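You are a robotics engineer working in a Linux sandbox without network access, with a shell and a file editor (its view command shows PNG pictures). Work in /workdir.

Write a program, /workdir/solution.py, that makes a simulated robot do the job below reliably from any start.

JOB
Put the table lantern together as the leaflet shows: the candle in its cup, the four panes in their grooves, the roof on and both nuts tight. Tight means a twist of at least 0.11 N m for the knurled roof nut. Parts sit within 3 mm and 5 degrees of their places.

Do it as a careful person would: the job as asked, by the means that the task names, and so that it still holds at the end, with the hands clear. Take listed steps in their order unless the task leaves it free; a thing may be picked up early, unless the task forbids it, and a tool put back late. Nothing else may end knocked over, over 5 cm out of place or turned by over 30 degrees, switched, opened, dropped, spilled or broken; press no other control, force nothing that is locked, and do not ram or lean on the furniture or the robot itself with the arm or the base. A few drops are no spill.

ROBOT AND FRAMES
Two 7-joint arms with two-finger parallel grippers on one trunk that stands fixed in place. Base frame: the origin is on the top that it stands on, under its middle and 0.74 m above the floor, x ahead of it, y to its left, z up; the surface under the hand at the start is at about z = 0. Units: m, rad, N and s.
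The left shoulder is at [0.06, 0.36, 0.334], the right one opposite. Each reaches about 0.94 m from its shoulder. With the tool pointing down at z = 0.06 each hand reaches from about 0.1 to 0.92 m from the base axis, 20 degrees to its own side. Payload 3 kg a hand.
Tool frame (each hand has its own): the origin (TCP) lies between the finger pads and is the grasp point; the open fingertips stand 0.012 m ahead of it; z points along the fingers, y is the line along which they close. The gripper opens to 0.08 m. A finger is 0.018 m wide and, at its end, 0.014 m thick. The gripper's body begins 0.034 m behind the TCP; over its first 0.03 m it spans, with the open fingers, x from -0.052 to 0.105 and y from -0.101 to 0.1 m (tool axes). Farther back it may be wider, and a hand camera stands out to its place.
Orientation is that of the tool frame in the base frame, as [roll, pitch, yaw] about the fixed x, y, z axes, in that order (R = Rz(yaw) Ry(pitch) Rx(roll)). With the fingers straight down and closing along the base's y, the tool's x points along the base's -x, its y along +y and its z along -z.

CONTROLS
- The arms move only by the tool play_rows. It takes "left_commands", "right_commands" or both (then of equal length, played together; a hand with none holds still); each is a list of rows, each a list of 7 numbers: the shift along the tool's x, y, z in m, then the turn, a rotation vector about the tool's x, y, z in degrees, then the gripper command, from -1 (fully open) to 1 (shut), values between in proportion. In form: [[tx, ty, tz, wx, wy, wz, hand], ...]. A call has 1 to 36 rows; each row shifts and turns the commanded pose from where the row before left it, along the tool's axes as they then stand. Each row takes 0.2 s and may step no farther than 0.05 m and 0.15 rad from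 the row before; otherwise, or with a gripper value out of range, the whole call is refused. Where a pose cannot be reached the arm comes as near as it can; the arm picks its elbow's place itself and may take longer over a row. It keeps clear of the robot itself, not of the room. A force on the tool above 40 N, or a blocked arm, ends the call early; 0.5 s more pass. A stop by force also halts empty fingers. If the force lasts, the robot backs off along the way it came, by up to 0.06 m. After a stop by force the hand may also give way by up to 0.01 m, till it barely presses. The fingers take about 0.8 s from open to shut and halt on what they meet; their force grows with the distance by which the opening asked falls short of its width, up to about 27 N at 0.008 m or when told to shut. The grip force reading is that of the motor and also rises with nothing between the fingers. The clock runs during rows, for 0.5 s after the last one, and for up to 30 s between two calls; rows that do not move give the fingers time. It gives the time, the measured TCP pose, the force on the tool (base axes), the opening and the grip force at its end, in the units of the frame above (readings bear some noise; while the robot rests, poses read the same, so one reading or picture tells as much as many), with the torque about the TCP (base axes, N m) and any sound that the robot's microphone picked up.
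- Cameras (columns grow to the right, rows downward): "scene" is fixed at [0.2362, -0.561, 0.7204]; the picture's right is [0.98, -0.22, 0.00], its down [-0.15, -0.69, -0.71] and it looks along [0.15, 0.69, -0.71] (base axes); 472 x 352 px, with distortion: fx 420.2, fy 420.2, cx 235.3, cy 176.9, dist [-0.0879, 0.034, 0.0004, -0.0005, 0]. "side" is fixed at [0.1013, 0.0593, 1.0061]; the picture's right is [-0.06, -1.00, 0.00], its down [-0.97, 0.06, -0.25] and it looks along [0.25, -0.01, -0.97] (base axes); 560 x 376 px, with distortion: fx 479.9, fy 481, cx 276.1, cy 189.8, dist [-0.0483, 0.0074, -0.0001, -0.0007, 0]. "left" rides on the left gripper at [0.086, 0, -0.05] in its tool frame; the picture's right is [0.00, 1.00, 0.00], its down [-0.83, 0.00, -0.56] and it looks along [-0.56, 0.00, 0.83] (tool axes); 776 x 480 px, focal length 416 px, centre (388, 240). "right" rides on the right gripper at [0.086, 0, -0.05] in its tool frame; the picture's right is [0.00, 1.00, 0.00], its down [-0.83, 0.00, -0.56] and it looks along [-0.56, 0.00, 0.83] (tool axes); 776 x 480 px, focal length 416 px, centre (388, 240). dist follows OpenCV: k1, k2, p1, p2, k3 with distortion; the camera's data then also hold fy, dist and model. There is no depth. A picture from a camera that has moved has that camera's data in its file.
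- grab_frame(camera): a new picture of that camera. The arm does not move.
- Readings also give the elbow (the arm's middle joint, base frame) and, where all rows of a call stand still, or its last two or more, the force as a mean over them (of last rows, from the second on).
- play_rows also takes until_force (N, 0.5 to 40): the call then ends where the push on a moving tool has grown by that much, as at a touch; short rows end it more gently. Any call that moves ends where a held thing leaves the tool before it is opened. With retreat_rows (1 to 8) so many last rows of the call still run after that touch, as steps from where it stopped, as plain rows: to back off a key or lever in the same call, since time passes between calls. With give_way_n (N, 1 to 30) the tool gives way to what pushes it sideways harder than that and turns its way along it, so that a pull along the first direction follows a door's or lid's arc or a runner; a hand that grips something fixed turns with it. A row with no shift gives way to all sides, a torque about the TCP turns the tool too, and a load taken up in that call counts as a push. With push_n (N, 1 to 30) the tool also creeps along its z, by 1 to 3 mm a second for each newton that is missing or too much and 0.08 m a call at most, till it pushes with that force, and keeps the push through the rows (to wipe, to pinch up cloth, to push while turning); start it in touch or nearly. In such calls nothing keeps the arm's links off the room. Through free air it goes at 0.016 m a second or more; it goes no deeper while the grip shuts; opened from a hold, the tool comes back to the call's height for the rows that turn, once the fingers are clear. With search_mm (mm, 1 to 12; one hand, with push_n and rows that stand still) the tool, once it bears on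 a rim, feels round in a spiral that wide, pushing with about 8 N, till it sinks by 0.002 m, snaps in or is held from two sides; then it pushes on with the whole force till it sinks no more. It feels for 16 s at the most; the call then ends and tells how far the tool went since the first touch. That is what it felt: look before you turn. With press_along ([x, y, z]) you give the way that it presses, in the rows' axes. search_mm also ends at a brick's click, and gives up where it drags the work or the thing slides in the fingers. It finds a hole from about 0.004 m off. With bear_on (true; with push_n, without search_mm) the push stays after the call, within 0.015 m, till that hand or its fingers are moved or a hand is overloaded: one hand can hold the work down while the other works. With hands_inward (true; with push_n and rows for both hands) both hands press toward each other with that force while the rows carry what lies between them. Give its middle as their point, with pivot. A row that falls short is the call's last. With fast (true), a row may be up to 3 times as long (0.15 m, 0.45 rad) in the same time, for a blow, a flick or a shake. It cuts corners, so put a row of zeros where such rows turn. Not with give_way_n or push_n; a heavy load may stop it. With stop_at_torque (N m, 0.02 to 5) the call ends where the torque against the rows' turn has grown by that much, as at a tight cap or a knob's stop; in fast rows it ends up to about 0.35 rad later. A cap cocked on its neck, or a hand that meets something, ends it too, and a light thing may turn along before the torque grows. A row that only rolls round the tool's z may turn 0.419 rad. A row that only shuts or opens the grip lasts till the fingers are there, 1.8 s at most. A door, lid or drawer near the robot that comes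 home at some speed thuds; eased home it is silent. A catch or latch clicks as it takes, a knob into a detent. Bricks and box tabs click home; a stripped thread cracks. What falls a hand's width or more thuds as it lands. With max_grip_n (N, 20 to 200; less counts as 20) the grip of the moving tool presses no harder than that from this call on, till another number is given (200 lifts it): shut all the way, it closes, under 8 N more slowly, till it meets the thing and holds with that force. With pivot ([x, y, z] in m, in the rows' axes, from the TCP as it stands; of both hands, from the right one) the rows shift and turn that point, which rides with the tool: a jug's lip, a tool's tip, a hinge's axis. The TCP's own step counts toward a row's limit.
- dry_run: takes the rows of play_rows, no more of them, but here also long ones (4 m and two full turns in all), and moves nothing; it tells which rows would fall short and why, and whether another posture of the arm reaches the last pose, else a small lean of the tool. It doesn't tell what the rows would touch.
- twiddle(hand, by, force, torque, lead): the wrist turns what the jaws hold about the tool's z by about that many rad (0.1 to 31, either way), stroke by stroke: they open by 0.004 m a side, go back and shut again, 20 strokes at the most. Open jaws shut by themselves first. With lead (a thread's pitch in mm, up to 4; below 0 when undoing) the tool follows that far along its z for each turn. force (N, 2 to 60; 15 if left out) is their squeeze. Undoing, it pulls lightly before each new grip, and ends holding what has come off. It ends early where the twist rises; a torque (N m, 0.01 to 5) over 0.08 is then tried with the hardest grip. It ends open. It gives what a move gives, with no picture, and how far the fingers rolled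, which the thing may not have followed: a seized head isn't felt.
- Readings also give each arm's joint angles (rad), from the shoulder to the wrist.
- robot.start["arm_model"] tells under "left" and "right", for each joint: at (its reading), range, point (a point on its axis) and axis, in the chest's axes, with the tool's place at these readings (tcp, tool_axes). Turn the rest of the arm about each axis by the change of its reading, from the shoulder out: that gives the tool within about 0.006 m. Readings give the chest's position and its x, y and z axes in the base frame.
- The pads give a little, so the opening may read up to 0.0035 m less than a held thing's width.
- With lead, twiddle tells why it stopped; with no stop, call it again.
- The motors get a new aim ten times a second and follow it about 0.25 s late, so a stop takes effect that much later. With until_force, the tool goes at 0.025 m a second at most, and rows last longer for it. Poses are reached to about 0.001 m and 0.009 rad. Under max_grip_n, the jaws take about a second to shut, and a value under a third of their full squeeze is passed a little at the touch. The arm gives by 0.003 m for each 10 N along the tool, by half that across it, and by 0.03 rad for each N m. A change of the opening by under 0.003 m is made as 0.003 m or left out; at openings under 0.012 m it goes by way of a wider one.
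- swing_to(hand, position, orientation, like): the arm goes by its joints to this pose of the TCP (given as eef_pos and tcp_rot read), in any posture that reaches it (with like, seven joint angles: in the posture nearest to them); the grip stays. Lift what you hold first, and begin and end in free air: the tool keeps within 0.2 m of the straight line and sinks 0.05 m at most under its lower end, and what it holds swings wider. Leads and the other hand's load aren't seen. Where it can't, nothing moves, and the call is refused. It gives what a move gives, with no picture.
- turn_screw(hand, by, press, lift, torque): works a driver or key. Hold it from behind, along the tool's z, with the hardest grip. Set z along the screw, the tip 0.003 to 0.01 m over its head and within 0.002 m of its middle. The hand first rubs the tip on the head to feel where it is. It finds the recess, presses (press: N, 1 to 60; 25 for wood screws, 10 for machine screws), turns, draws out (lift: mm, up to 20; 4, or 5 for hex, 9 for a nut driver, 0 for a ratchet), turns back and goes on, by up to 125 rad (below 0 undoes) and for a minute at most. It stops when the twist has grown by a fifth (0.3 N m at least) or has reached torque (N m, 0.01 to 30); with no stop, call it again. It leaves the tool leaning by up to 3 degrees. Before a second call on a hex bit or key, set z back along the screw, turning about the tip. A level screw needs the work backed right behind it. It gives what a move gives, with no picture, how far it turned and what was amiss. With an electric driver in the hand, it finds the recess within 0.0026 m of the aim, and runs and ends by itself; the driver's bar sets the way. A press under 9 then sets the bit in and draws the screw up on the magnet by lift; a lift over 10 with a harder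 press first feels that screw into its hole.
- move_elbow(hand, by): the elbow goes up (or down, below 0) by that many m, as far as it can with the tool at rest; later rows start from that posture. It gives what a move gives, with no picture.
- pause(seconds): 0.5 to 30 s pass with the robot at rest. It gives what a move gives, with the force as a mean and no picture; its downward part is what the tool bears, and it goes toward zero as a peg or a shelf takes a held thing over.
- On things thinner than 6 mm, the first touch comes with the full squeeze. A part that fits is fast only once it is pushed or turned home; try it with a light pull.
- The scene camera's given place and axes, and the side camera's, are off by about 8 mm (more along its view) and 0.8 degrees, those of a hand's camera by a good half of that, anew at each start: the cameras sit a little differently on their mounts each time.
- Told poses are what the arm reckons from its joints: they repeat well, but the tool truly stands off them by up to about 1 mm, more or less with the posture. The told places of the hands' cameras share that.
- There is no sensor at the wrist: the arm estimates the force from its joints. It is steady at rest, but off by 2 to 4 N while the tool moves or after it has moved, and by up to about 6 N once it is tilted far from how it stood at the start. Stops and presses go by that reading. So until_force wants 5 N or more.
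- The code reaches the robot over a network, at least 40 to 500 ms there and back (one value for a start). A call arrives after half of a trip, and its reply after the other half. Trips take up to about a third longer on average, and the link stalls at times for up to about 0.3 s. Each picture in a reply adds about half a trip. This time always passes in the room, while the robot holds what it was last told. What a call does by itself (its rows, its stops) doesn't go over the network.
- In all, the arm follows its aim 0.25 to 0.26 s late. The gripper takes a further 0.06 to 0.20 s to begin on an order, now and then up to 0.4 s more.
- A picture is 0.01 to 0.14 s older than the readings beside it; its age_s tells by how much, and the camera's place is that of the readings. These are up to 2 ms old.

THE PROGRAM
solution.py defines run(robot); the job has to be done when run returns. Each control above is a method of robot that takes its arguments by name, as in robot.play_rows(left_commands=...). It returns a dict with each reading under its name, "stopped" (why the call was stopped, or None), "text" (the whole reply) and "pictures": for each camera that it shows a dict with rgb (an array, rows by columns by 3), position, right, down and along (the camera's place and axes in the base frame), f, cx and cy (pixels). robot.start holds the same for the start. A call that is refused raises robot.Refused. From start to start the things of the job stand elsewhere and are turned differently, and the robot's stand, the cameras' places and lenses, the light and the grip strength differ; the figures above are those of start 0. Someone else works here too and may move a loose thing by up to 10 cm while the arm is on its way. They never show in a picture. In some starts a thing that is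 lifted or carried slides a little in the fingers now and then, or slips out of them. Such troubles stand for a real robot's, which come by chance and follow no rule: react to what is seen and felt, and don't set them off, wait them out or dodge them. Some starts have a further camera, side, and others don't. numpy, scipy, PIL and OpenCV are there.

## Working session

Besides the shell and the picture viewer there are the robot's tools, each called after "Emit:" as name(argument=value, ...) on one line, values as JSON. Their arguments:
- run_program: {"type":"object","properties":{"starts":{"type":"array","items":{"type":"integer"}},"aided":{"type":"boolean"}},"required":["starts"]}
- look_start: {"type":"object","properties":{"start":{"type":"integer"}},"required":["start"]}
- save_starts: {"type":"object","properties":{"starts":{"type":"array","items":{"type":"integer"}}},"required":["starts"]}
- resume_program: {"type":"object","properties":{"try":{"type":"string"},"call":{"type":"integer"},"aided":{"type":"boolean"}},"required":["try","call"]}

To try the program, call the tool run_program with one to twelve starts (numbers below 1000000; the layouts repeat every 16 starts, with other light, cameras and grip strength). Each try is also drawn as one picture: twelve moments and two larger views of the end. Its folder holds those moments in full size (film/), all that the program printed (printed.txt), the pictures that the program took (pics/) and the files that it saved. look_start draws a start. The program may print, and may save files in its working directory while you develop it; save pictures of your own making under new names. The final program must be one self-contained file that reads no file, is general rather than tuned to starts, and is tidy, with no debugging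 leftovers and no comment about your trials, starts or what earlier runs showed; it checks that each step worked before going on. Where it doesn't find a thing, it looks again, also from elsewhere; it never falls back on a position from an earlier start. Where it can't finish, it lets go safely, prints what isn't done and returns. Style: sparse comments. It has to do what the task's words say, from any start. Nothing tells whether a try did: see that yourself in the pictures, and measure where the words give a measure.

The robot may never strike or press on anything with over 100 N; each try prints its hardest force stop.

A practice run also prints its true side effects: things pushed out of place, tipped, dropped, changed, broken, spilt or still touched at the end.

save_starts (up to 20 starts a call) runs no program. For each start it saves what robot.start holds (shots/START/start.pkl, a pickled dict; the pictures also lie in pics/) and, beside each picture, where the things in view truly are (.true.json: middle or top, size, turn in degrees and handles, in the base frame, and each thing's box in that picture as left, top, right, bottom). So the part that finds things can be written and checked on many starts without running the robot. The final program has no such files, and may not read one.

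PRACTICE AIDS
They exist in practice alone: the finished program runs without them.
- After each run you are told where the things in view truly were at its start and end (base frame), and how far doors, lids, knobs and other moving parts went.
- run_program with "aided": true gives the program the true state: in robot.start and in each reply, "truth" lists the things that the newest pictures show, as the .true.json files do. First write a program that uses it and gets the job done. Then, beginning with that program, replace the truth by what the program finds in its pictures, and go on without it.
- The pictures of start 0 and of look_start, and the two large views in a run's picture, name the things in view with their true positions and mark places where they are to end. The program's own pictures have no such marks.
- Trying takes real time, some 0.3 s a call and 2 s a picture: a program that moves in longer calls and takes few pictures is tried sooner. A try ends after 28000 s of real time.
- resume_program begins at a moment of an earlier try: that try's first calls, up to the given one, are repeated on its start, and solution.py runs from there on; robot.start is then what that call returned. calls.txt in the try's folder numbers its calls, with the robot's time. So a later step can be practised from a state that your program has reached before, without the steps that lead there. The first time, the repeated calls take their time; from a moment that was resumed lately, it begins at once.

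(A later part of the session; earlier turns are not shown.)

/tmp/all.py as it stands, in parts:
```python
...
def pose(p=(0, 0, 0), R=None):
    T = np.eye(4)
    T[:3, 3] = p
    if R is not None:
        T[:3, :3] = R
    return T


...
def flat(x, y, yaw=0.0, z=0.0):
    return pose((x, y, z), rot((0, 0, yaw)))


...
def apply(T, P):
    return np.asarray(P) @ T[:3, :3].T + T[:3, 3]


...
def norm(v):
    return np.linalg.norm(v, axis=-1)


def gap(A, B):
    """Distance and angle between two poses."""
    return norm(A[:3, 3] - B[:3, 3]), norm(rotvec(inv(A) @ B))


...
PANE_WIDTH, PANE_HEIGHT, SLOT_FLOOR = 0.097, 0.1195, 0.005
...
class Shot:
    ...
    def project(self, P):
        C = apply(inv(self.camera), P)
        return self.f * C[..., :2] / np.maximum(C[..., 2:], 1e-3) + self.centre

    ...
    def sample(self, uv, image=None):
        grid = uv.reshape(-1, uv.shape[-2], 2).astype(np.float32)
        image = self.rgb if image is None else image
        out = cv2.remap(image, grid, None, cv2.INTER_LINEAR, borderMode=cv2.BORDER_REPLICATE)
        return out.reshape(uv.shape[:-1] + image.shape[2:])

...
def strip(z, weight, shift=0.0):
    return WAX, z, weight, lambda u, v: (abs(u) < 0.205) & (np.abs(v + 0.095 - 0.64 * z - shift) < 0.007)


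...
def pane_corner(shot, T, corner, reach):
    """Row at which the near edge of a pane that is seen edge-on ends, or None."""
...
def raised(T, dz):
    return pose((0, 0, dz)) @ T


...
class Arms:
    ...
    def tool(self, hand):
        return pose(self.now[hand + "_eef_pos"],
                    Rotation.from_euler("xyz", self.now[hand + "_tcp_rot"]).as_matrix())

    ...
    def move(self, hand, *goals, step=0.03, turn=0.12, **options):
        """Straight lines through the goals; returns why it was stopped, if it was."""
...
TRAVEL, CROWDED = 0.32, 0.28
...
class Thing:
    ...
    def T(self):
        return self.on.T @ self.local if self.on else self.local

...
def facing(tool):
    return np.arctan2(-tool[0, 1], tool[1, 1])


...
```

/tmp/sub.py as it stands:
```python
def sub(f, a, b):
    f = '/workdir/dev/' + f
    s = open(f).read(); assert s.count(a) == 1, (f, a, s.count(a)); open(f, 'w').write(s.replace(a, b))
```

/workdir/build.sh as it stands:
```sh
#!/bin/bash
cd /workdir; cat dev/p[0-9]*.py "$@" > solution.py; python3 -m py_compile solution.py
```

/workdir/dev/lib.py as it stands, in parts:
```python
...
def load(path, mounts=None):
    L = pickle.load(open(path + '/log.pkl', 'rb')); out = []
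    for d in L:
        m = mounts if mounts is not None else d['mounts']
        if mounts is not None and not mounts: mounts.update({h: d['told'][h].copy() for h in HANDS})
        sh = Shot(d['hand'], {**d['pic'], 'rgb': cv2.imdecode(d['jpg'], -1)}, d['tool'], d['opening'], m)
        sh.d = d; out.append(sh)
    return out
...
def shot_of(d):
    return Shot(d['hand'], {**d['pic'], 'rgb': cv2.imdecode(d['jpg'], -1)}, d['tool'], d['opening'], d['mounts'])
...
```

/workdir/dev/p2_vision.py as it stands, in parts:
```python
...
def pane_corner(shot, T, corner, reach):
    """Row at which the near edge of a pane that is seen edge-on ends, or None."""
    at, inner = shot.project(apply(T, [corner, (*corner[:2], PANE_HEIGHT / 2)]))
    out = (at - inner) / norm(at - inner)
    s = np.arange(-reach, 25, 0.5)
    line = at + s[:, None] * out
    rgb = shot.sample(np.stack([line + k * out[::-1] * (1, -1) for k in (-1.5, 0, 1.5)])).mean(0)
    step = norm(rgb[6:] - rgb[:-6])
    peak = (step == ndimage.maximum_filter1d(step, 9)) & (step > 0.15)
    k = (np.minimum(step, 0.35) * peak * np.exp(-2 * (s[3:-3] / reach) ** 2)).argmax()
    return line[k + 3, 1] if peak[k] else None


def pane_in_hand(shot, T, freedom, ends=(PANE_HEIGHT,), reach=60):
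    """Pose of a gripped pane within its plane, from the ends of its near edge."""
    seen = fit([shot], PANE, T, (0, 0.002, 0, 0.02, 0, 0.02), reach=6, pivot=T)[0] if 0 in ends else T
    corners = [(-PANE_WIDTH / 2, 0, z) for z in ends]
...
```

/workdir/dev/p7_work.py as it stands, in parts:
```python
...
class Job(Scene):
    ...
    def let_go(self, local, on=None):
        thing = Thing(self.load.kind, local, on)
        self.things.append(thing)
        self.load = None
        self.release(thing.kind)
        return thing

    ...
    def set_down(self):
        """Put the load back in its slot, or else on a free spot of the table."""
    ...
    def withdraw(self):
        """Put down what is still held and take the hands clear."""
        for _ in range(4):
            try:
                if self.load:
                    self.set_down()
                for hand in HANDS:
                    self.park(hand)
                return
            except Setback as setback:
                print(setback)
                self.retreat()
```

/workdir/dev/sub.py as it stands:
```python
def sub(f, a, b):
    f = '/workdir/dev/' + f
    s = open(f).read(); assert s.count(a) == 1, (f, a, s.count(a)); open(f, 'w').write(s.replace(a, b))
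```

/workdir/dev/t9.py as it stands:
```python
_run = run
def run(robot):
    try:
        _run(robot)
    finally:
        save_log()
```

View /workdir/my/a.png

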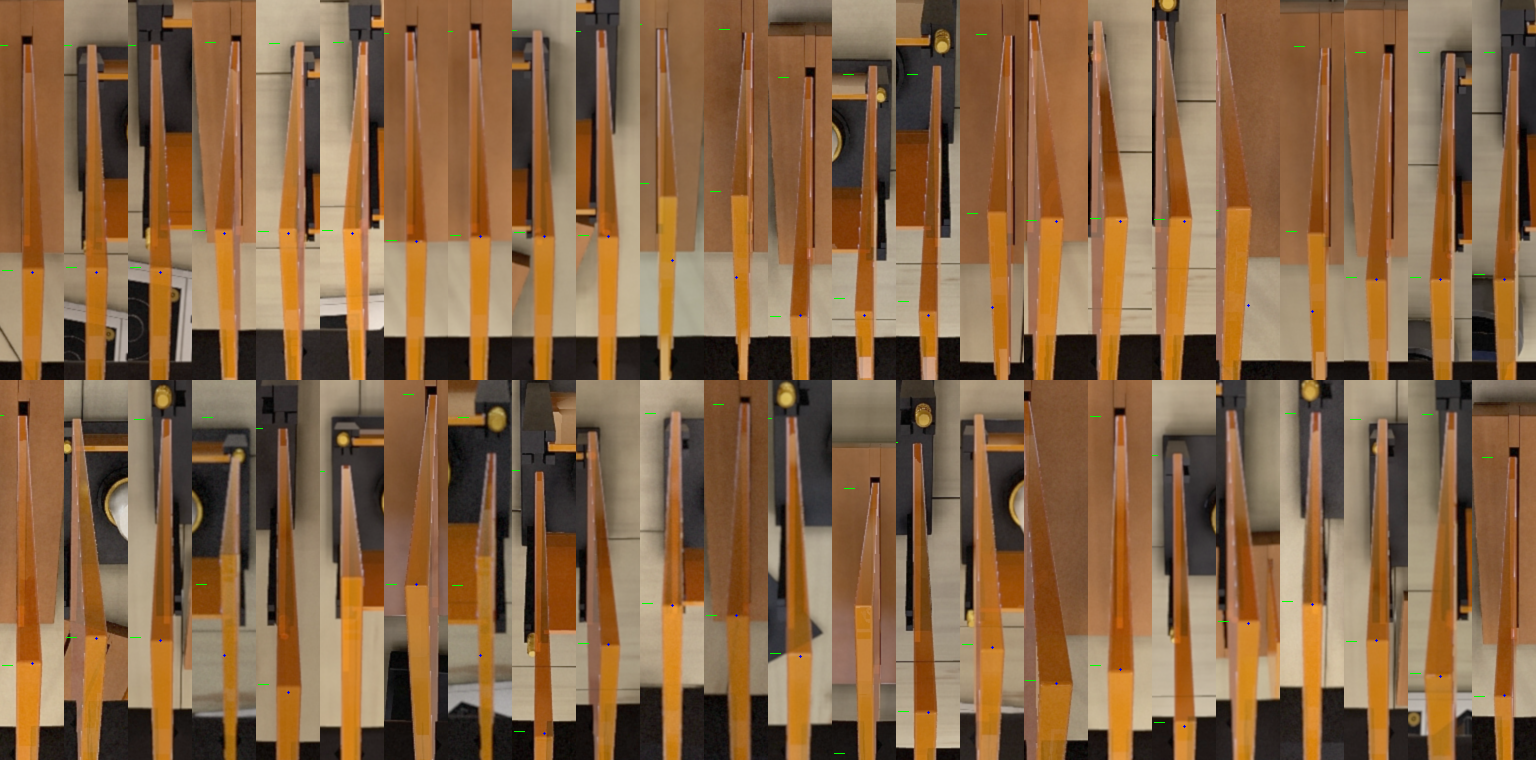

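```bash
cd /workdir/dev && cat > l38.py <<'E'
from lib import *
out=pickle.load(open('/tmp/panes.pkl','rb'))
def prof(shot,T,reach,mix,w):
    corner=(-PANE_WIDTH/2,0,PANE_HEIGHT)
    at=shot.project(apply(T,corner))
    s=np.arange(-reach,25,0.5)
    uv=at+np.stack(np.meshgrid(np.arange(-w,w+1.),s),-1)
    v=ndimage.uniform_filter1d(shot.sample(uv)@mix,5,axis=1).max(1)
    return s[3:-3],v[6:]-v[:-6],at[1]
data=[]
for o in out:
    sh=shot_of(o['d']); s0=shot_of(o['d0'])
    P=[t for t in o['d0']['truth'] if t['name'].endswith('pane')]
    c0=apply(inv(s0.tool),min(P,key=lambda t:norm(t['centre']-apply(s0.tool,(0,0,0.05))))['centre'])
    R=s0.tool[:3,:3].T@flat(0,0,facing(s0.tool))[:3,:3]
    H=pose(o['held'],R); T=sh.tool@H
    d=R.T@(o['c']-c0)
    if abs(d[0])>0.002: continue
    true=sh.project(apply(T,(-PANE_WIDTH/2,0,PANE_HEIGHT+d[2])))[1]
    old=pane_corner(sh,T,(-PANE_WIDTH/2,0,PANE_HEIGHT),130)
    data.append((o['run'],o['i'],true,old,d[2],{(m,w):prof(sh,T,130,np.array(m),w) for m in ((1,1,-2),(1,0,-1),(0,1,-1),(1,1,-1),(1,2,-2)) for w in (6,10)}))
pickle.dump(data,open('/tmp/prof.pkl','wb'))
print(len(data),'slid',sum(d[4]<-0.003 for d in data))
print('old bad',[(d[0],d[1],round(d[4]*1000)) for d in data if d[3] is None or abs(d[3]-d[2])>14])
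for key in data[0][5]:
  for pw in (0,1,2):
    bad=[];marg=[];pk=[]
    for d in data:
        s,st,row=d[5][key]; sc=st*np.exp(-pw*(s/130)**2); k=sc.argmax()
        near=abs(row+s-d[2])<14
        if not near[k]: bad.append((d[0][-2:],d[1],round(d[4]*1000)))
        marg.append(sc[near].max()/sc[~near].max()); pk.append(st[near].max())
    print(key,pw,len(bad),np.percentile(marg,[1,5,50]),np.percentile(pk,[0,1,50]),bad[:6])
E
python3 l38.py
```

```text
709 slid 10
old bad []
((1, 1, -2), 6) 0 47 [0.68 0.9  2.56] [0.06 0.1  0.29] [('24', 41, 0), ('24', 49, -1), ('16', 48, 1), ('20', 49, 0), ('20', 50, -1), ('22', 33, 0)]
((1, 1, -2), 6) 1 18 [0.77 1.21 3.3 ] [0.06 0.1  0.29] [('24', 41, 0), ('24', 49, -1), ('16', 48, 1), ('22', 33, 0), ('27', 43, -1), ('30', 28, 0)]
((1, 1, -2), 6) 2 16 [0.81 1.32 3.98] [0.06 0.1  0.29] [('24', 41, 0), ('24', 49, -1), ('16', 48, 1), ('22', 33, 0), ('27', 43, -1), ('30', 28, 0)]
((1, 1, -2), 10) 0 41 [0.62 0.96 2.59] [0.07 0.09 0.29] [('24', 41, 0), ('24', 50, -1), ('16', 48, 1), ('20', 49, 0), ('20', 50, -1), ('22', 33, 0)]
((1, 1, -2), 10) 1 23 [0.71 1.18 3.25] [0.07 0.09 0.29] [('24', 41, 0), ('24', 50, -1), ('16', 48, 1), ('22', 33, 0), ('27', 43, -1), ('29', 35, 0)]
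((1, 1, -2), 10) 2 19 [0.8  1.27 3.85] [0.07 0.09 0.29] [('24', 41, 0), ('24', 50, -1), ('16', 48, 1), ('22', 33, 0), ('29', 42, 0), ('30', 28, 0)]
((1, 0, -1), 6) 0 96 [0.46 0.73 2.01] [0.02 0.04 0.16] [('23', 52, 0), ('23', 53, -1), ('24', 28, -1), ('24', 29, 0), ('24', 41, 0), ('24', 42, -1)]
((1, 0, -1), 6) 1 54 [0.53 0.88 2.59] [0.02 0.04 0.16] [('23', 52, 0), ('23', 53, -1), ('24', 28, -1), ('24', 41, 0), ('24', 42, -1), ('24', 49, -1)]
((1, 0, -1), 6) 2 41 [0.55 0.96 3.2 ] [0.02 0.04 0.16] [('23', 52, 0), ('23', 53, -1), ('24', 41, 0), ('24', 42, -1), ('24', 49, -1), ('28', 54, -1)]
((1, 0, -1), 10) 0 78 [0.43 0.75 1.9 ] [0.02 0.04 0.16] [('23', 52, 0), ('23', 53, -1), ('24', 41, 0), ('24', 42, -1), ('24', 43, -1), ('24', 49, -1)]
((1, 0, -1), 10) 1 55 [0.53 0.84 2.4 ] [0.02 0.04 0.16] [('23', 52, 0), ('23', 53, -1), ('24', 41, 0), ('24', 42, -1), ('24', 49, -1), ('24', 50, -1)]
((1, 0, -1), 10) 2 49 [0.55 0.89 2.95] [0.02 0.04 0.16] [('23', 52, 0), ('23', 53, -1), ('24', 41, 0), ('24', 42, -1), ('24', 49, -1), ('28', 54, -1)]
((0, 1, -1), 6) 0 21 [0.78 1.21 3.64] [0.04 0.05 0.14] [('20', 49, 0), ('20', 50, -1), ('22', 33, 0), ('25', 50, -1), ('25', 56, 0), ('25', 62, -1)]
((0, 1, -1), 6) 1 5 [1.08 1.67 4.72] [0.04 0.05 0.14] [('22', 33, 0), ('50', 54, -4), ('55', 36, 0), ('66', 42, -1), ('74', 42, -1)]
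((0, 1, -1), 6) 2 5 [1.14 1.84 5.46] [0.04 0.05 0.14] [('22', 33, 0), ('50', 54, -4), ('55', 30, -18), ('66', 42, -1), ('74', 42, -1)]
((0, 1, -1), 10) 0 28 [0.65 1.14 3.87] [0.04 0.05 0.14] [('24', 50, -1), ('20', 49, 0), ('20', 50, -1), ('22', 33, 0), ('29', 42, 0), ('30', 29, -1)]
((0, 1, -1), 10) 1 13 [0.76 1.47 4.76] [0.04 0.05 0.14] [('24', 50, -1), ('22', 33, 0), ('29', 42, 0), ('30', 29, -1), ('46', 50, -1), ('48', 50, -1)]
((0, 1, -1), 10) 2 11 [0.91 1.53 5.41] [0.04 0.05 0.14] [('24', 50, -1), ('22', 33, 0), ('29', 42, 0), ('48', 50, -1), ('50', 54, -4), ('55', 30, -18)]
((1, 1, -1), 6) 0 33 [0.63 1.02 3.86] [0.16 0.21 0.41] [('20', 48, 0), ('20', 49, 0), ('20', 50, -1), ('22', 57, 1), ('25', 43, -1), ('29', 42, 0)]
((1, 1, -1), 6) 1 9 [0.97 1.47 5.05] [0.16 0.21 0.41] [('29', 42, 0), ('29', 43, 0), ('31', 50, 0), ('37', 43, -1), ('37', 44, -1), ('55', 36, 0)]
((1, 1, -1), 6) 2 2 [1.21 1.91 6.49] [0.16 0.21 0.41] [('66', 36, -1), ('74', 42, -1)]
((1, 1, -1), 10) 0 74 [0.6  0.75 3.55] [0.18 0.21 0.41] [('t2', 59, 0), ('24', 50, -1), ('20', 48, 0), ('20', 49, 0), ('20', 50, -1), ('21', 53, 0)]
((1, 1, -1), 10) 1 33 [0.79 1.04 4.36] [0.18 0.21 0.41] [('21', 53, 0), ('25', 43, -1), ('29', 42, 0), ('29', 43, 0), ('30', 28, 0), ('30', 29, -1)]
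((1, 1, -1), 10) 2 16 [0.89 1.23 5.32] [0.18 0.21 0.41] [('21', 53, 0), ('25', 43, -1), ('29', 42, 0), ('30', 28, 0), ('31', 43, -1), ('31', 49, 0)]
((1, 2, -2), 6) 0 27 [0.71 1.11 4.02] [0.18 0.26 0.55] [('20', 49, 0), ('20', 50, -1), ('22', 33, 0), ('29', 42, 0), ('29', 43, 0), ('36', 56, -1)]
((1, 2, -2), 6) 1 4 [1.11 1.62 5.14] [0.18 0.26 0.55] [('22', 33, 0), ('29', 43, 0), ('55', 36, 0), ('74', 42, -1)]
((1, 2, -2), 6) 2 2 [1.25 2.03 6.14] [0.18 0.26 0.55] [('22', 33, 0), ('74', 42, -1)]
((1, 2, -2), 10) 0 59 [0.63 0.82 3.86] [0.19 0.26 0.54] [('24', 50, -1), ('20', 49, 0), ('20', 50, -1), ('21', 53, 0), ('22', 33, 0), ('25', 43, -1)]
((1, 2, -2), 10) 1 22 [0.79 1.19 4.6 ] [0.19 0.26 0.54] [('21', 53, 0), ('22', 33, 0), ('25', 43, -1), ('29', 42, 0), ('29', 43, 0), ('30', 28, 0)]
((1, 2, -2), 10) 2 16 [0.89 1.41 5.74] [0.19 0.26 0.54] [('21', 53, 0), ('22', 33, 0), ('25', 43, -1), ('29', 42, 0), ('30', 28, 0), ('31', 49, 0)]
```

```bash
cd /workdir/dev && cat > l39.py <<'E'
from lib import *
if not os.path.exists('/tmp/strips.pkl'):
  out=pickle.load(open('/tmp/panes.pkl','rb')); data=[]
  for o in out:
    sh=shot_of(o['d']); s0=shot_of(o['d0'])
    P=[t for t in o['d0']['truth'] if t['name'].endswith('pane')]
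    c0=apply(inv(s0.tool),min(P,key=lambda t:norm(t['centre']-apply(s0.tool,(0,0,0.05))))['centre'])
    R=s0.tool[:3,:3].T@flat(0,0,facing(s0.tool))[:3,:3]
    H=pose(o['held'],R); T=sh.tool@H
    d=R.T@(o['c']-c0)
    if abs(d[0])>0.002: continue
    true=sh.project(apply(T,(-PANE_WIDTH/2,0,PANE_HEIGHT+d[2])))[1]
    at=sh.project(apply(T,(-PANE_WIDTH/2,0,PANE_HEIGHT)))
    uv=at+np.stack(np.meshgrid(np.arange(-14,15.),np.arange(-130,110,0.5)),-1)
    data.append((o['run'],o['i'],true-at[1],d[2],sh.sample(uv)))
  pickle.dump(data,open('/tmp/strips.pkl','wb'))
data=pickle.load(open('/tmp/strips.pkl','rb'))
S=np.arange(-130,110,0.5)
def steps(strip,mix,w,b,mode):
    v=ndimage.uniform_filter1d(strip@np.array(mix),b,axis=1)[:,14-w:15+w]
    if mode=='max': v=v.max(1); return v[6:]-v[:-6]
    if mode=='med': return np.median(v[6:]-v[:-6],axis=1)
    if mode=='amber':
        a=ndimage.uniform_filter(strip@np.array((1,0.3,-1.3)),(16,7))[:,14-w:15+w].argmax(1)
        return (v[6:]-v[:-6])[np.arange(len(v)-6),np.roll(a,-8)[3:-3]]
    if mode=='min': return (v[6:]-v[:-6]).min(1)
    if mode=='q': return np.percentile(v[6:]-v[:-6],25,axis=1)
s=S[3:-3]
for mode,w,b in (('max',3,5),('max',5,5),('med',6,1),('amber',7,3),('amber',10,3),('min',2,3),('q',5,1)):
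 for mix in ((1,2,-2),(1,1,-1),(1,1,0),(0,1,0)):
  for pw in (1,):
    M={0:[],70:[]}; sl=[]
    for d in data:
        st=steps(d[4],mix,w,b,mode)
        for c in (0,70) if d[3]>-0.003 else (0,):
            sc=np.maximum(st,1e-3)*np.exp(-pw*((s-c)/130)**2)*(s-c<25)*(s-c>-130); near=abs(s-d[2])<16
            (sl if d[3]<-0.008 else M[c]).append(sc[near].max()/sc[~near].max())
    print(mode,w,mix,pw,[(int((np.array(m)<1).sum()),np.percentile(m,[1,5,50]).round(1).tolist()) for m in M.values()],np.round(sl,1))
E
python3 l39.py
```

```text
max 3 (1, 2, -2) 1 [(1, [1.3, 1.8, 5.2]), (4, [1.3, 2.0, 5.1])] [ 4.7 12.4  7.7  7.5  6.1  5.1  4.9]
max 3 (1, 1, -1) 1 [(1, [1.2, 1.7, 5.4]), (0, [1.5, 2.1, 6.0])] [ 8.5 19.7 15.8 14.5 12.3  6.4  4.6]
max 3 (1, 1, 0) 1 [(10, [0.9, 1.5, 5.5]), (15, [0.7, 1.4, 4.4])] [7.7 5.7 6.  5.1 7.3 5.1 4.9]
max 3 (0, 1, 0) 1 [(16, [0.8, 1.4, 6.7]), (38, [0.5, 0.9, 3.9])] [5.1 1.6 1.4 1.9 5.4 1.6 3.1]
max 5 (1, 2, -2) 1 [(5, [1.2, 1.7, 5.4]), (4, [1.3, 1.9, 5.1])] [4.9 6.9 4.3 3.6 6.4 3.6 4.4]
max 5 (1, 1, -1) 1 [(7, [1.0, 1.6, 5.4]), (0, [1.3, 2.0, 5.8])] [ 8.6 10.2 11.1  7.4 14.   5.3  4.2]
max 5 (1, 1, 0) 1 [(27, [0.7, 1.1, 4.8]), (27, [0.6, 1.3, 4.2])] [7.7 7.2 5.9 5.  6.1 5.1 3.1]
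max 5 (0, 1, 0) 1 [(44, [0.4, 0.9, 5.5]), (50, [0.4, 0.7, 3.5])] [2.  1.5 1.3 1.7 4.1 0.9 0.8]
med 6 (1, 2, -2) 1 [(3, [1.3, 2.0, 5.6]), (3, [1.5, 2.2, 5.5])] [ 5.4 17.1 24.9  7.2  6.9  6.  12.6]
med 6 (1, 1, -1) 1 [(2, [1.3, 1.8, 5.9]), (0, [1.6, 2.2, 7.2])] [ 9.4 11.  21.   8.3 16.4  7.7 12.6]
med 6 (1, 1, 0) 1 [(7, [1.0, 1.8, 7.1]), (19, [0.7, 1.5, 4.6])] [ 8.   4.   7.4  4.3 10.2  4.9  6.9]
med 6 (0, 1, 0) 1 [(6, [1.0, 1.9, 9.3]), (22, [0.5, 1.2, 4.1])] [6.3 2.4 4.4 3.6 8.3 4.1 5.1]
amber 7 (1, 2, -2) 1 [(3, [1.2, 1.6, 4.6]), (4, [1.2, 1.8, 4.5])] [4.6 5.9 3.5 2.8 6.1 3.4 4. ]
amber 7 (1, 1, -1) 1 [(4, [1.1, 1.5, 4.3]), (0, [1.5, 1.9, 5.1])] [ 8.8 10.   8.2  5.  14.5  3.8  4. ]
amber 7 (1, 1, 0) 1 [(14, [0.9, 1.6, 5.0]), (17, [0.7, 1.4, 4.0])] [8.  7.6 6.7 5.8 9.6 4.  5.1]
amber 7 (0, 1, 0) 1 [(16, [0.9, 2.1, 6.9]), (24, [0.5, 1.1, 3.7])] [5.9 6.1 5.4 4.5 7.9 4.  5.1]
amber 10 (1, 2, -2) 1 [(5, [1.1, 1.6, 4.4]), (4, [1.2, 1.8, 4.4])] [4.6 6.4 3.8 2.9 6.1 3.4 4. ]
amber 10 (1, 1, -1) 1 [(7, [1.1, 1.5, 4.1]), (0, [1.4, 1.9, 4.9])] [ 8.8 12.8  9.9  5.2 14.5  3.8  4. ]
amber 10 (1, 1, 0) 1 [(16, [0.8, 1.6, 4.8]), (18, [0.7, 1.4, 4.0])] [8.  7.7 6.7 6.2 9.6 4.  5.1]
amber 10 (0, 1, 0) 1 [(17, [0.8, 1.8, 6.8]), (23, [0.5, 1.1, 3.6])] [5.9 6.3 5.4 4.  7.9 4.  5.1]
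min 2 (1, 2, -2) 1 [(3, [1.4, 2.0, 7.3]), (2, [1.6, 2.2, 6.6])] [12.9 15.8 28.3 19.  31.6 16.9 28.7]
min 2 (1, 1, -1) 1 [(1, [1.3, 1.9, 8.1]), (0, [1.7, 2.4, 8.6])] [24.3 20.8 30.1 30.8 37.2 11.6 26.9]
min 2 (1, 1, 0) 1 [(4, [1.2, 2.1, 10.5]), (12, [0.7, 1.9, 5.0])] [11.8  6.5  7.9  5.6  9.6 10.7  7. ]
min 2 (0, 1, 0) 1 [(5, [1.2, 2.8, 12.2]), (14, [0.5, 1.4, 4.8])] [ 9.5  4.3  5.3  6.2  7.4 10.   5.4]
q 5 (1, 2, -2) 1 [(2, [1.5, 2.2, 8.7]), (1, [1.7, 2.4, 7.6])] [19.2 12.4 52.9 28.2 67.7 16.7 27.1]
q 5 (1, 1, -1) 1 [(1, [1.5, 2.2, 9.5]), (0, [1.8, 2.5, 9.8])] [27.2  6.9 25.3 38.8 61.2 11.4 27.9]
q 5 (1, 1, 0) 1 [(0, [1.5, 2.3, 11.8]), (12, [0.7, 1.9, 5.5])] [11.   4.   6.8  7.6 14.2  8.5  8.4]
q 5 (0, 1, 0) 1 [(2, [1.6, 3.3, 14.3]), (13, [0.5, 1.5, 5.1])] [ 8.4  2.6  4.5  6.2 10.4  7.5  6.8]
```

```bash
cd /workdir/dev && sed -e "s/^for mode,w,b in .*/for mode,w,b in (('q',4,1),('q',5,1)):/" -e "s/for mix in ((1,2,-2),(1,1,-1),(1,1,0),(0,1,0))/for mix in ((1,1,-1),(1,1,-0.6))/" -e "s/for pw in (1,)/for pw in (1,2)/" l39.py > l40.py && cat >> l40.py <<'E'
pk=[steps(d[4],(1,1,-0.6),5,1,'q')[abs(s-d[2])<16].max() for d in data]; print(np.percentile(pk,[0,1,5,50]))
E
python3 l40.py
python3 - <<'E'
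from sub import sub
sub('p2_vision.py','''    line = at + s[:, None] * out
    rgb = shot.sample(np.stack([line + k * out[::-1] * (1, -1) for k in (-1.5, 0, 1.5)])).mean(0)
    step = norm(rgb[6:] - rgb[:-6])
    peak = (step == ndimage.maximum_filter1d(step, 9)) & (step > 0.15)
    k = (np.minimum(step, 0.35) * peak * np.exp(-2 * (s[3:-3] / reach) ** 2)).argmax()
''','''    line = at + s[:, None] * out
    rgb = shot.sample(np.stack([line + (k, 0) for k in range(-5, 6)]))
    change = rgb[:, 6:] - rgb[:, :-6]
    if corner[2]:
        # The top face is lighter than the near one over its whole width.
        step, ample = np.percentile(change @ (1, 1, -0.6), 25, axis=0), np.inf
    else:
        step, ample = norm(change[3:8].mean(0)), 0.35
    peak = (step == ndimage.maximum_filter1d(step, 9)) & (step > 0.13)
    k = (np.minimum(step, ample) * peak * np.exp(-2 * (s[3:-3] / reach) ** 2)).argmax()
''')
sub('p7_work.py','''        """Put down what is still held and take the hands clear."""
        for _ in range(4):
            try:
                if self.load:
                    self.set_down()
''','''        """Put down what is still held, at the last wherever it touches, and take the hands clear."""
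        arms = self.arms
        for attempt in range(5):
            try:
                if self.load and attempt < 3:
                    self.set_down()
                elif self.load:
                    arms.move(self.hand, raised(arms.aim[self.hand], -TRAVEL), step=0.005, until_force=8)
                    self.let_go(arms.tool(self.hand) @ self.load.local)
''')
E
cat > l41.py <<'E'
# replay the pane-in-hand chain
from lib import *
out=pickle.load(open('/tmp/panes.pkl','rb')); key=None; E=[]
for o in out:
    sh=shot_of(o['d'])
    if key!=(o['run'],o['first']):
        key=o['run'],o['first']; s0=shot_of(o['d0'])
        P=[t for t in o['d0']['truth'] if t['name'].endswith('pane')]
        c0=apply(inv(s0.tool),min(P,key=lambda t:norm(t['centre']-apply(s0.tool,(0,0,0.05))))['centre'])
        H=pose(o['held'],s0.tool[:3,:3].T@flat(0,0,facing(s0.tool))[:3,:3])
        H1=inv(s0.tool)@pane_in_hand(s0,s0.tool@H@pose((0.002,0,0)),(0.003,0,0,0,0,0))
        if gap(H,H1)[0]>0.0003: print('first',key,(H1-H)[:3,3]*1000)
        H=H1
    T=sh.tool@H
    seen=pane_in_hand(sh,T,(0,0,0.01,0,0,0),reach=130)
    seen=pane_in_hand(sh,seen,(0.0007,0,0.004,0,0.06,0),(0,PANE_HEIGHT))
    H=inv(sh.tool)@seen; e=(apply(H,(0,0,PANE_HEIGHT/2))-o['c'])*1000; E.append(e)
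    if abs(e[[0,2]]).max()>1.8: print(o['run'],o['i'],e,o['c']*1000)
print(np.mean(E,0),np.std(E,0))
E
python3 l41.py | tail -40
```

```text
q 4 (1, 1, -1) 1 [(0, [1.3, 2.0, 8.7]), (0, [1.8, 2.4, 8.9])] [25.9 14.4 31.4 20.7 35.9 10.5 20.8]
q 4 (1, 1, -1) 2 [(0, [1.8, 2.3, 10.4]), (2, [1.5, 2.0, 8.4])] [24.8 10.  19.8 12.1 24.5  7.3 21.6]
q 4 (1, 1, -0.6) 1 [(1, [1.2, 2.1, 10.0]), (0, [1.7, 2.6, 9.9])] [15.6  7.1 19.9 10.5 44.2  9.9 19.9]
q 4 (1, 1, -0.6) 2 [(0, [1.9, 2.7, 11.9]), (3, [1.3, 2.2, 9.5])] [12.   4.9 13.   6.1 33.2  6.9 14.5]
q 5 (1, 1, -1) 1 [(1, [1.5, 2.2, 9.5]), (0, [1.8, 2.5, 9.8])] [27.2  6.9 25.3 38.8 61.2 11.4 27.9]
q 5 (1, 1, -1) 2 [(0, [1.8, 2.4, 11.8]), (2, [1.4, 2.2, 9.8])] [26.   4.8 16.3 24.3 46.   8.  20.6]
q 5 (1, 1, -0.6) 1 [(1, [1.5, 2.3, 11.4]), (1, [1.7, 2.6, 11.0])] [15.4  4.3 16.8 13.9 49.9 10.9 21. ]
q 5 (1, 1, -0.6) 2 [(0, [2.0, 2.9, 13.6]), (3, [1.4, 2.2, 11.2])] [11.9  2.9  9.9  8.  34.3  7.6 15.7]
[0.06 0.26 0.31 0.47]
040_start73 70 [1.08 0.27 7.8 ] [-5.73 -0.29 60.56]
040_start73 71 [-0.44  0.97  6.83] [-6.03 -0.99 60.65]
040_start73 73 [0.54 0.15 7.2 ] [-6.56 -0.16 60.52]
040_start73 75 [0.19 0.38 7.48] [-5.76 -0.4  60.46]
040_start73 77 [0.69 0.04 7.17] [-6.71 -0.06 60.55]
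040_start73 79 [-0.8   0.48  6.79] [-6.35 -0.49 60.35]
040_start73 81 [-1.42 -0.06  6.48] [-6.42  0.05 60.51]
040_start73 83 [-0.72 -0.05  7.03] [-6.81  0.04 60.34]
040_start73 85 [-0.08 -0.43  7.13] [-6.87  0.42 60.33]
040_start73 87 [-0.64 -0.17  7.19] [-6.56  0.16 60.32]
040_start73 89 [-1.39  0.22  6.99] [-6.27 -0.24 60.28]
040_start73 91 [-3.23 -0.17  5.74] [-6.14  0.15 60.64]
040_start73 93 [-2.99  0.35  6.3 ] [-6.38 -0.36 60.07]
040_start73 95 [-2.74  1.18  6.4 ] [-6.87 -1.19 60.06]
040_start73 97 [-2.87  0.19  6.39] [-6.98 -0.21 59.95]
040_start73 99 [-3.35  0.57  6.43] [-6.75 -0.59 59.99]
040_start73 101 [-2.6  -0.24  6.48] [-7.5   0.23 59.94]
040_start73 103 [-2.43 -0.95  6.28] [-7.56  0.94 60.21]
040_start73 106 [-3.91  0.15  7.58] [-6.04 -0.17 64.89]
040_start73 107 [-4.38 -0.25  7.91] [-7.2   0.24 65.06]
040_start73 109 [-3.6  -0.67  8.37] [-8.48  0.66 65.26]
040_start73 110 [-5.35 -0.29 10.85] [-11.49   0.28  64.69]
040_start73 112 [-7.19 -0.52 14.5 ] [-13.95   0.5   63.15]
040_start73 114 [-9.78  0.27  4.47] [-8.85 -0.28 63.22]
040_start73 115 [-4.19  1.25  8.34] [-8.91 -1.27 62.32]
040_start73 117 [-4.07  0.27  9.49] [-9.8  -0.28 65.91]
040_start73 119 [-4.09 -0.27 10.28] [-10.84   0.25  65.53]
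040_start73 121 [-2.72  0.97  4.98] [-5.52 -0.98 66.42]
040_start73 122 [-2.49  0.56  5.78] [-5.37 -0.58 65.53]
040_start73 124 [-2.03  0.3   5.78] [-6.11 -0.32 65.88]
040_start73 125 [-3.09  1.1   5.27] [-5.03 -1.12 66.17]
040_start73 127 [-2.87  0.27  5.54] [-5.26 -0.29 65.9 ]
040_start73 128 [-2.88  0.17  4.99] [-5.25 -0.18 66.44]
040_start73 130 [-2.36 -0.17  6.09] [-5.9   0.16 65.51]
first ('040_start75', 45) [ 0.32  0.   -0.  ]
first ('040_start75', 52) [-1.96  0.   -0.41]
040_start75 53 [-2.38  0.98  3.62] [-9.   -0.57 49.38]
040_start75 54 [-2.21  0.87  2.59] [-8.88 -0.45 49.46]
040_start75 55 [-1.96  1.07  2.42] [-9.13 -0.65 49.63]
[-0.31 -0.02  0.27] [0.98 0.52 2.07]
```

```bash
cd /workdir/dev && sed -i 's/change @ (1, 1, -0.6)/change @ (1, 1, -1)/; s/for k in range(-5, 6)\]/for k in range(-4, 5)]/; s/change\[3:8\]/change[2:7]/; s/np.exp(-2 \* (s\[3:-3\] \/ reach)/np.exp(-1.7 * (s[3:-3] \/ reach)/' p2_vision.py && python3 l41.py | grep -vE "^040_start73 ([6-9][0-9]|1[0-9][0-9])" | grep -v "^first.*\[ *-\?0\.[0-9]* " | head -50
```

```text
first ('030_start2', 49) [ 1.08  0.   -0.  ]
first ('030_start24', 26) [ 1.14 -0.   -0.  ]
030_start24 28 [ 0.13  0.2  -1.87] [ 1.74 -0.08 48.36]
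first ('030_start24', 33) [ 1.09 -0.   -0.  ]
first ('030_start24', 40) [ 1.39 -0.   -0.  ]
first ('030_start24', 47) [ 1.03 -0.   -0.  ]
first ('030_start28', 38) [ 1.01  0.   -0.  ]
first ('031_start17', 26) [1.01 0.   0.  ]
first ('031_start17', 36) [ 1.02  0.   -0.  ]
first ('031_start31', 26) [ 1.01 -0.   -0.  ]
first ('031_start31', 33) [ 1.03 -0.    0.  ]
032_start42 48 [-0.12  0.33 -2.89] [-0.21 -0.41 66.31]
first ('038_start49', 50) [-1.04  0.   -0.  ]
040_start73 48 [-2.44  0.28  1.85] [ 0.78 -0.3  66.47]
040_start73 49 [-1.21  0.34  2.6 ] [ 0.44 -0.36 66.28]
040_start73 50 [-1.71 -1.08  4.65] [-4.24  1.07 66.32]
040_start73 52 [-3.08 -0.5   6.16] [-4.01  0.49 65.42]
040_start73 53 [ 4.3  -1.37 10.7 ] [-8.08  1.36 64.94]
040_start73 55 [ 6.62 -0.35 13.27] [-12.81   0.33  64.86]
040_start73 57 [ 3.11 -0.58  9.17] [-9.26  0.56 64.1 ]
040_start73 59 [ 3.3  -0.15 11.61] [-10.32   0.13  63.37]
first ('040_start75', 52) [-1.96  0.   -0.41]
040_start75 53 [-2.38  0.98  3.62] [-9.   -0.57 49.38]
040_start75 54 [-2.21  0.87  2.59] [-8.88 -0.45 49.46]
040_start75 55 [-1.96  1.07  2.42] [-9.13 -0.65 49.63]
[-0.33 -0.02  0.29] [0.99 0.52 2.15]
```

```bash
cd /workdir && ./build.sh dev/debug.py dev/t9.py; df -h . | tail -1
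```

```text
/dev/vda        252G  5.7G   76G   8% /
```

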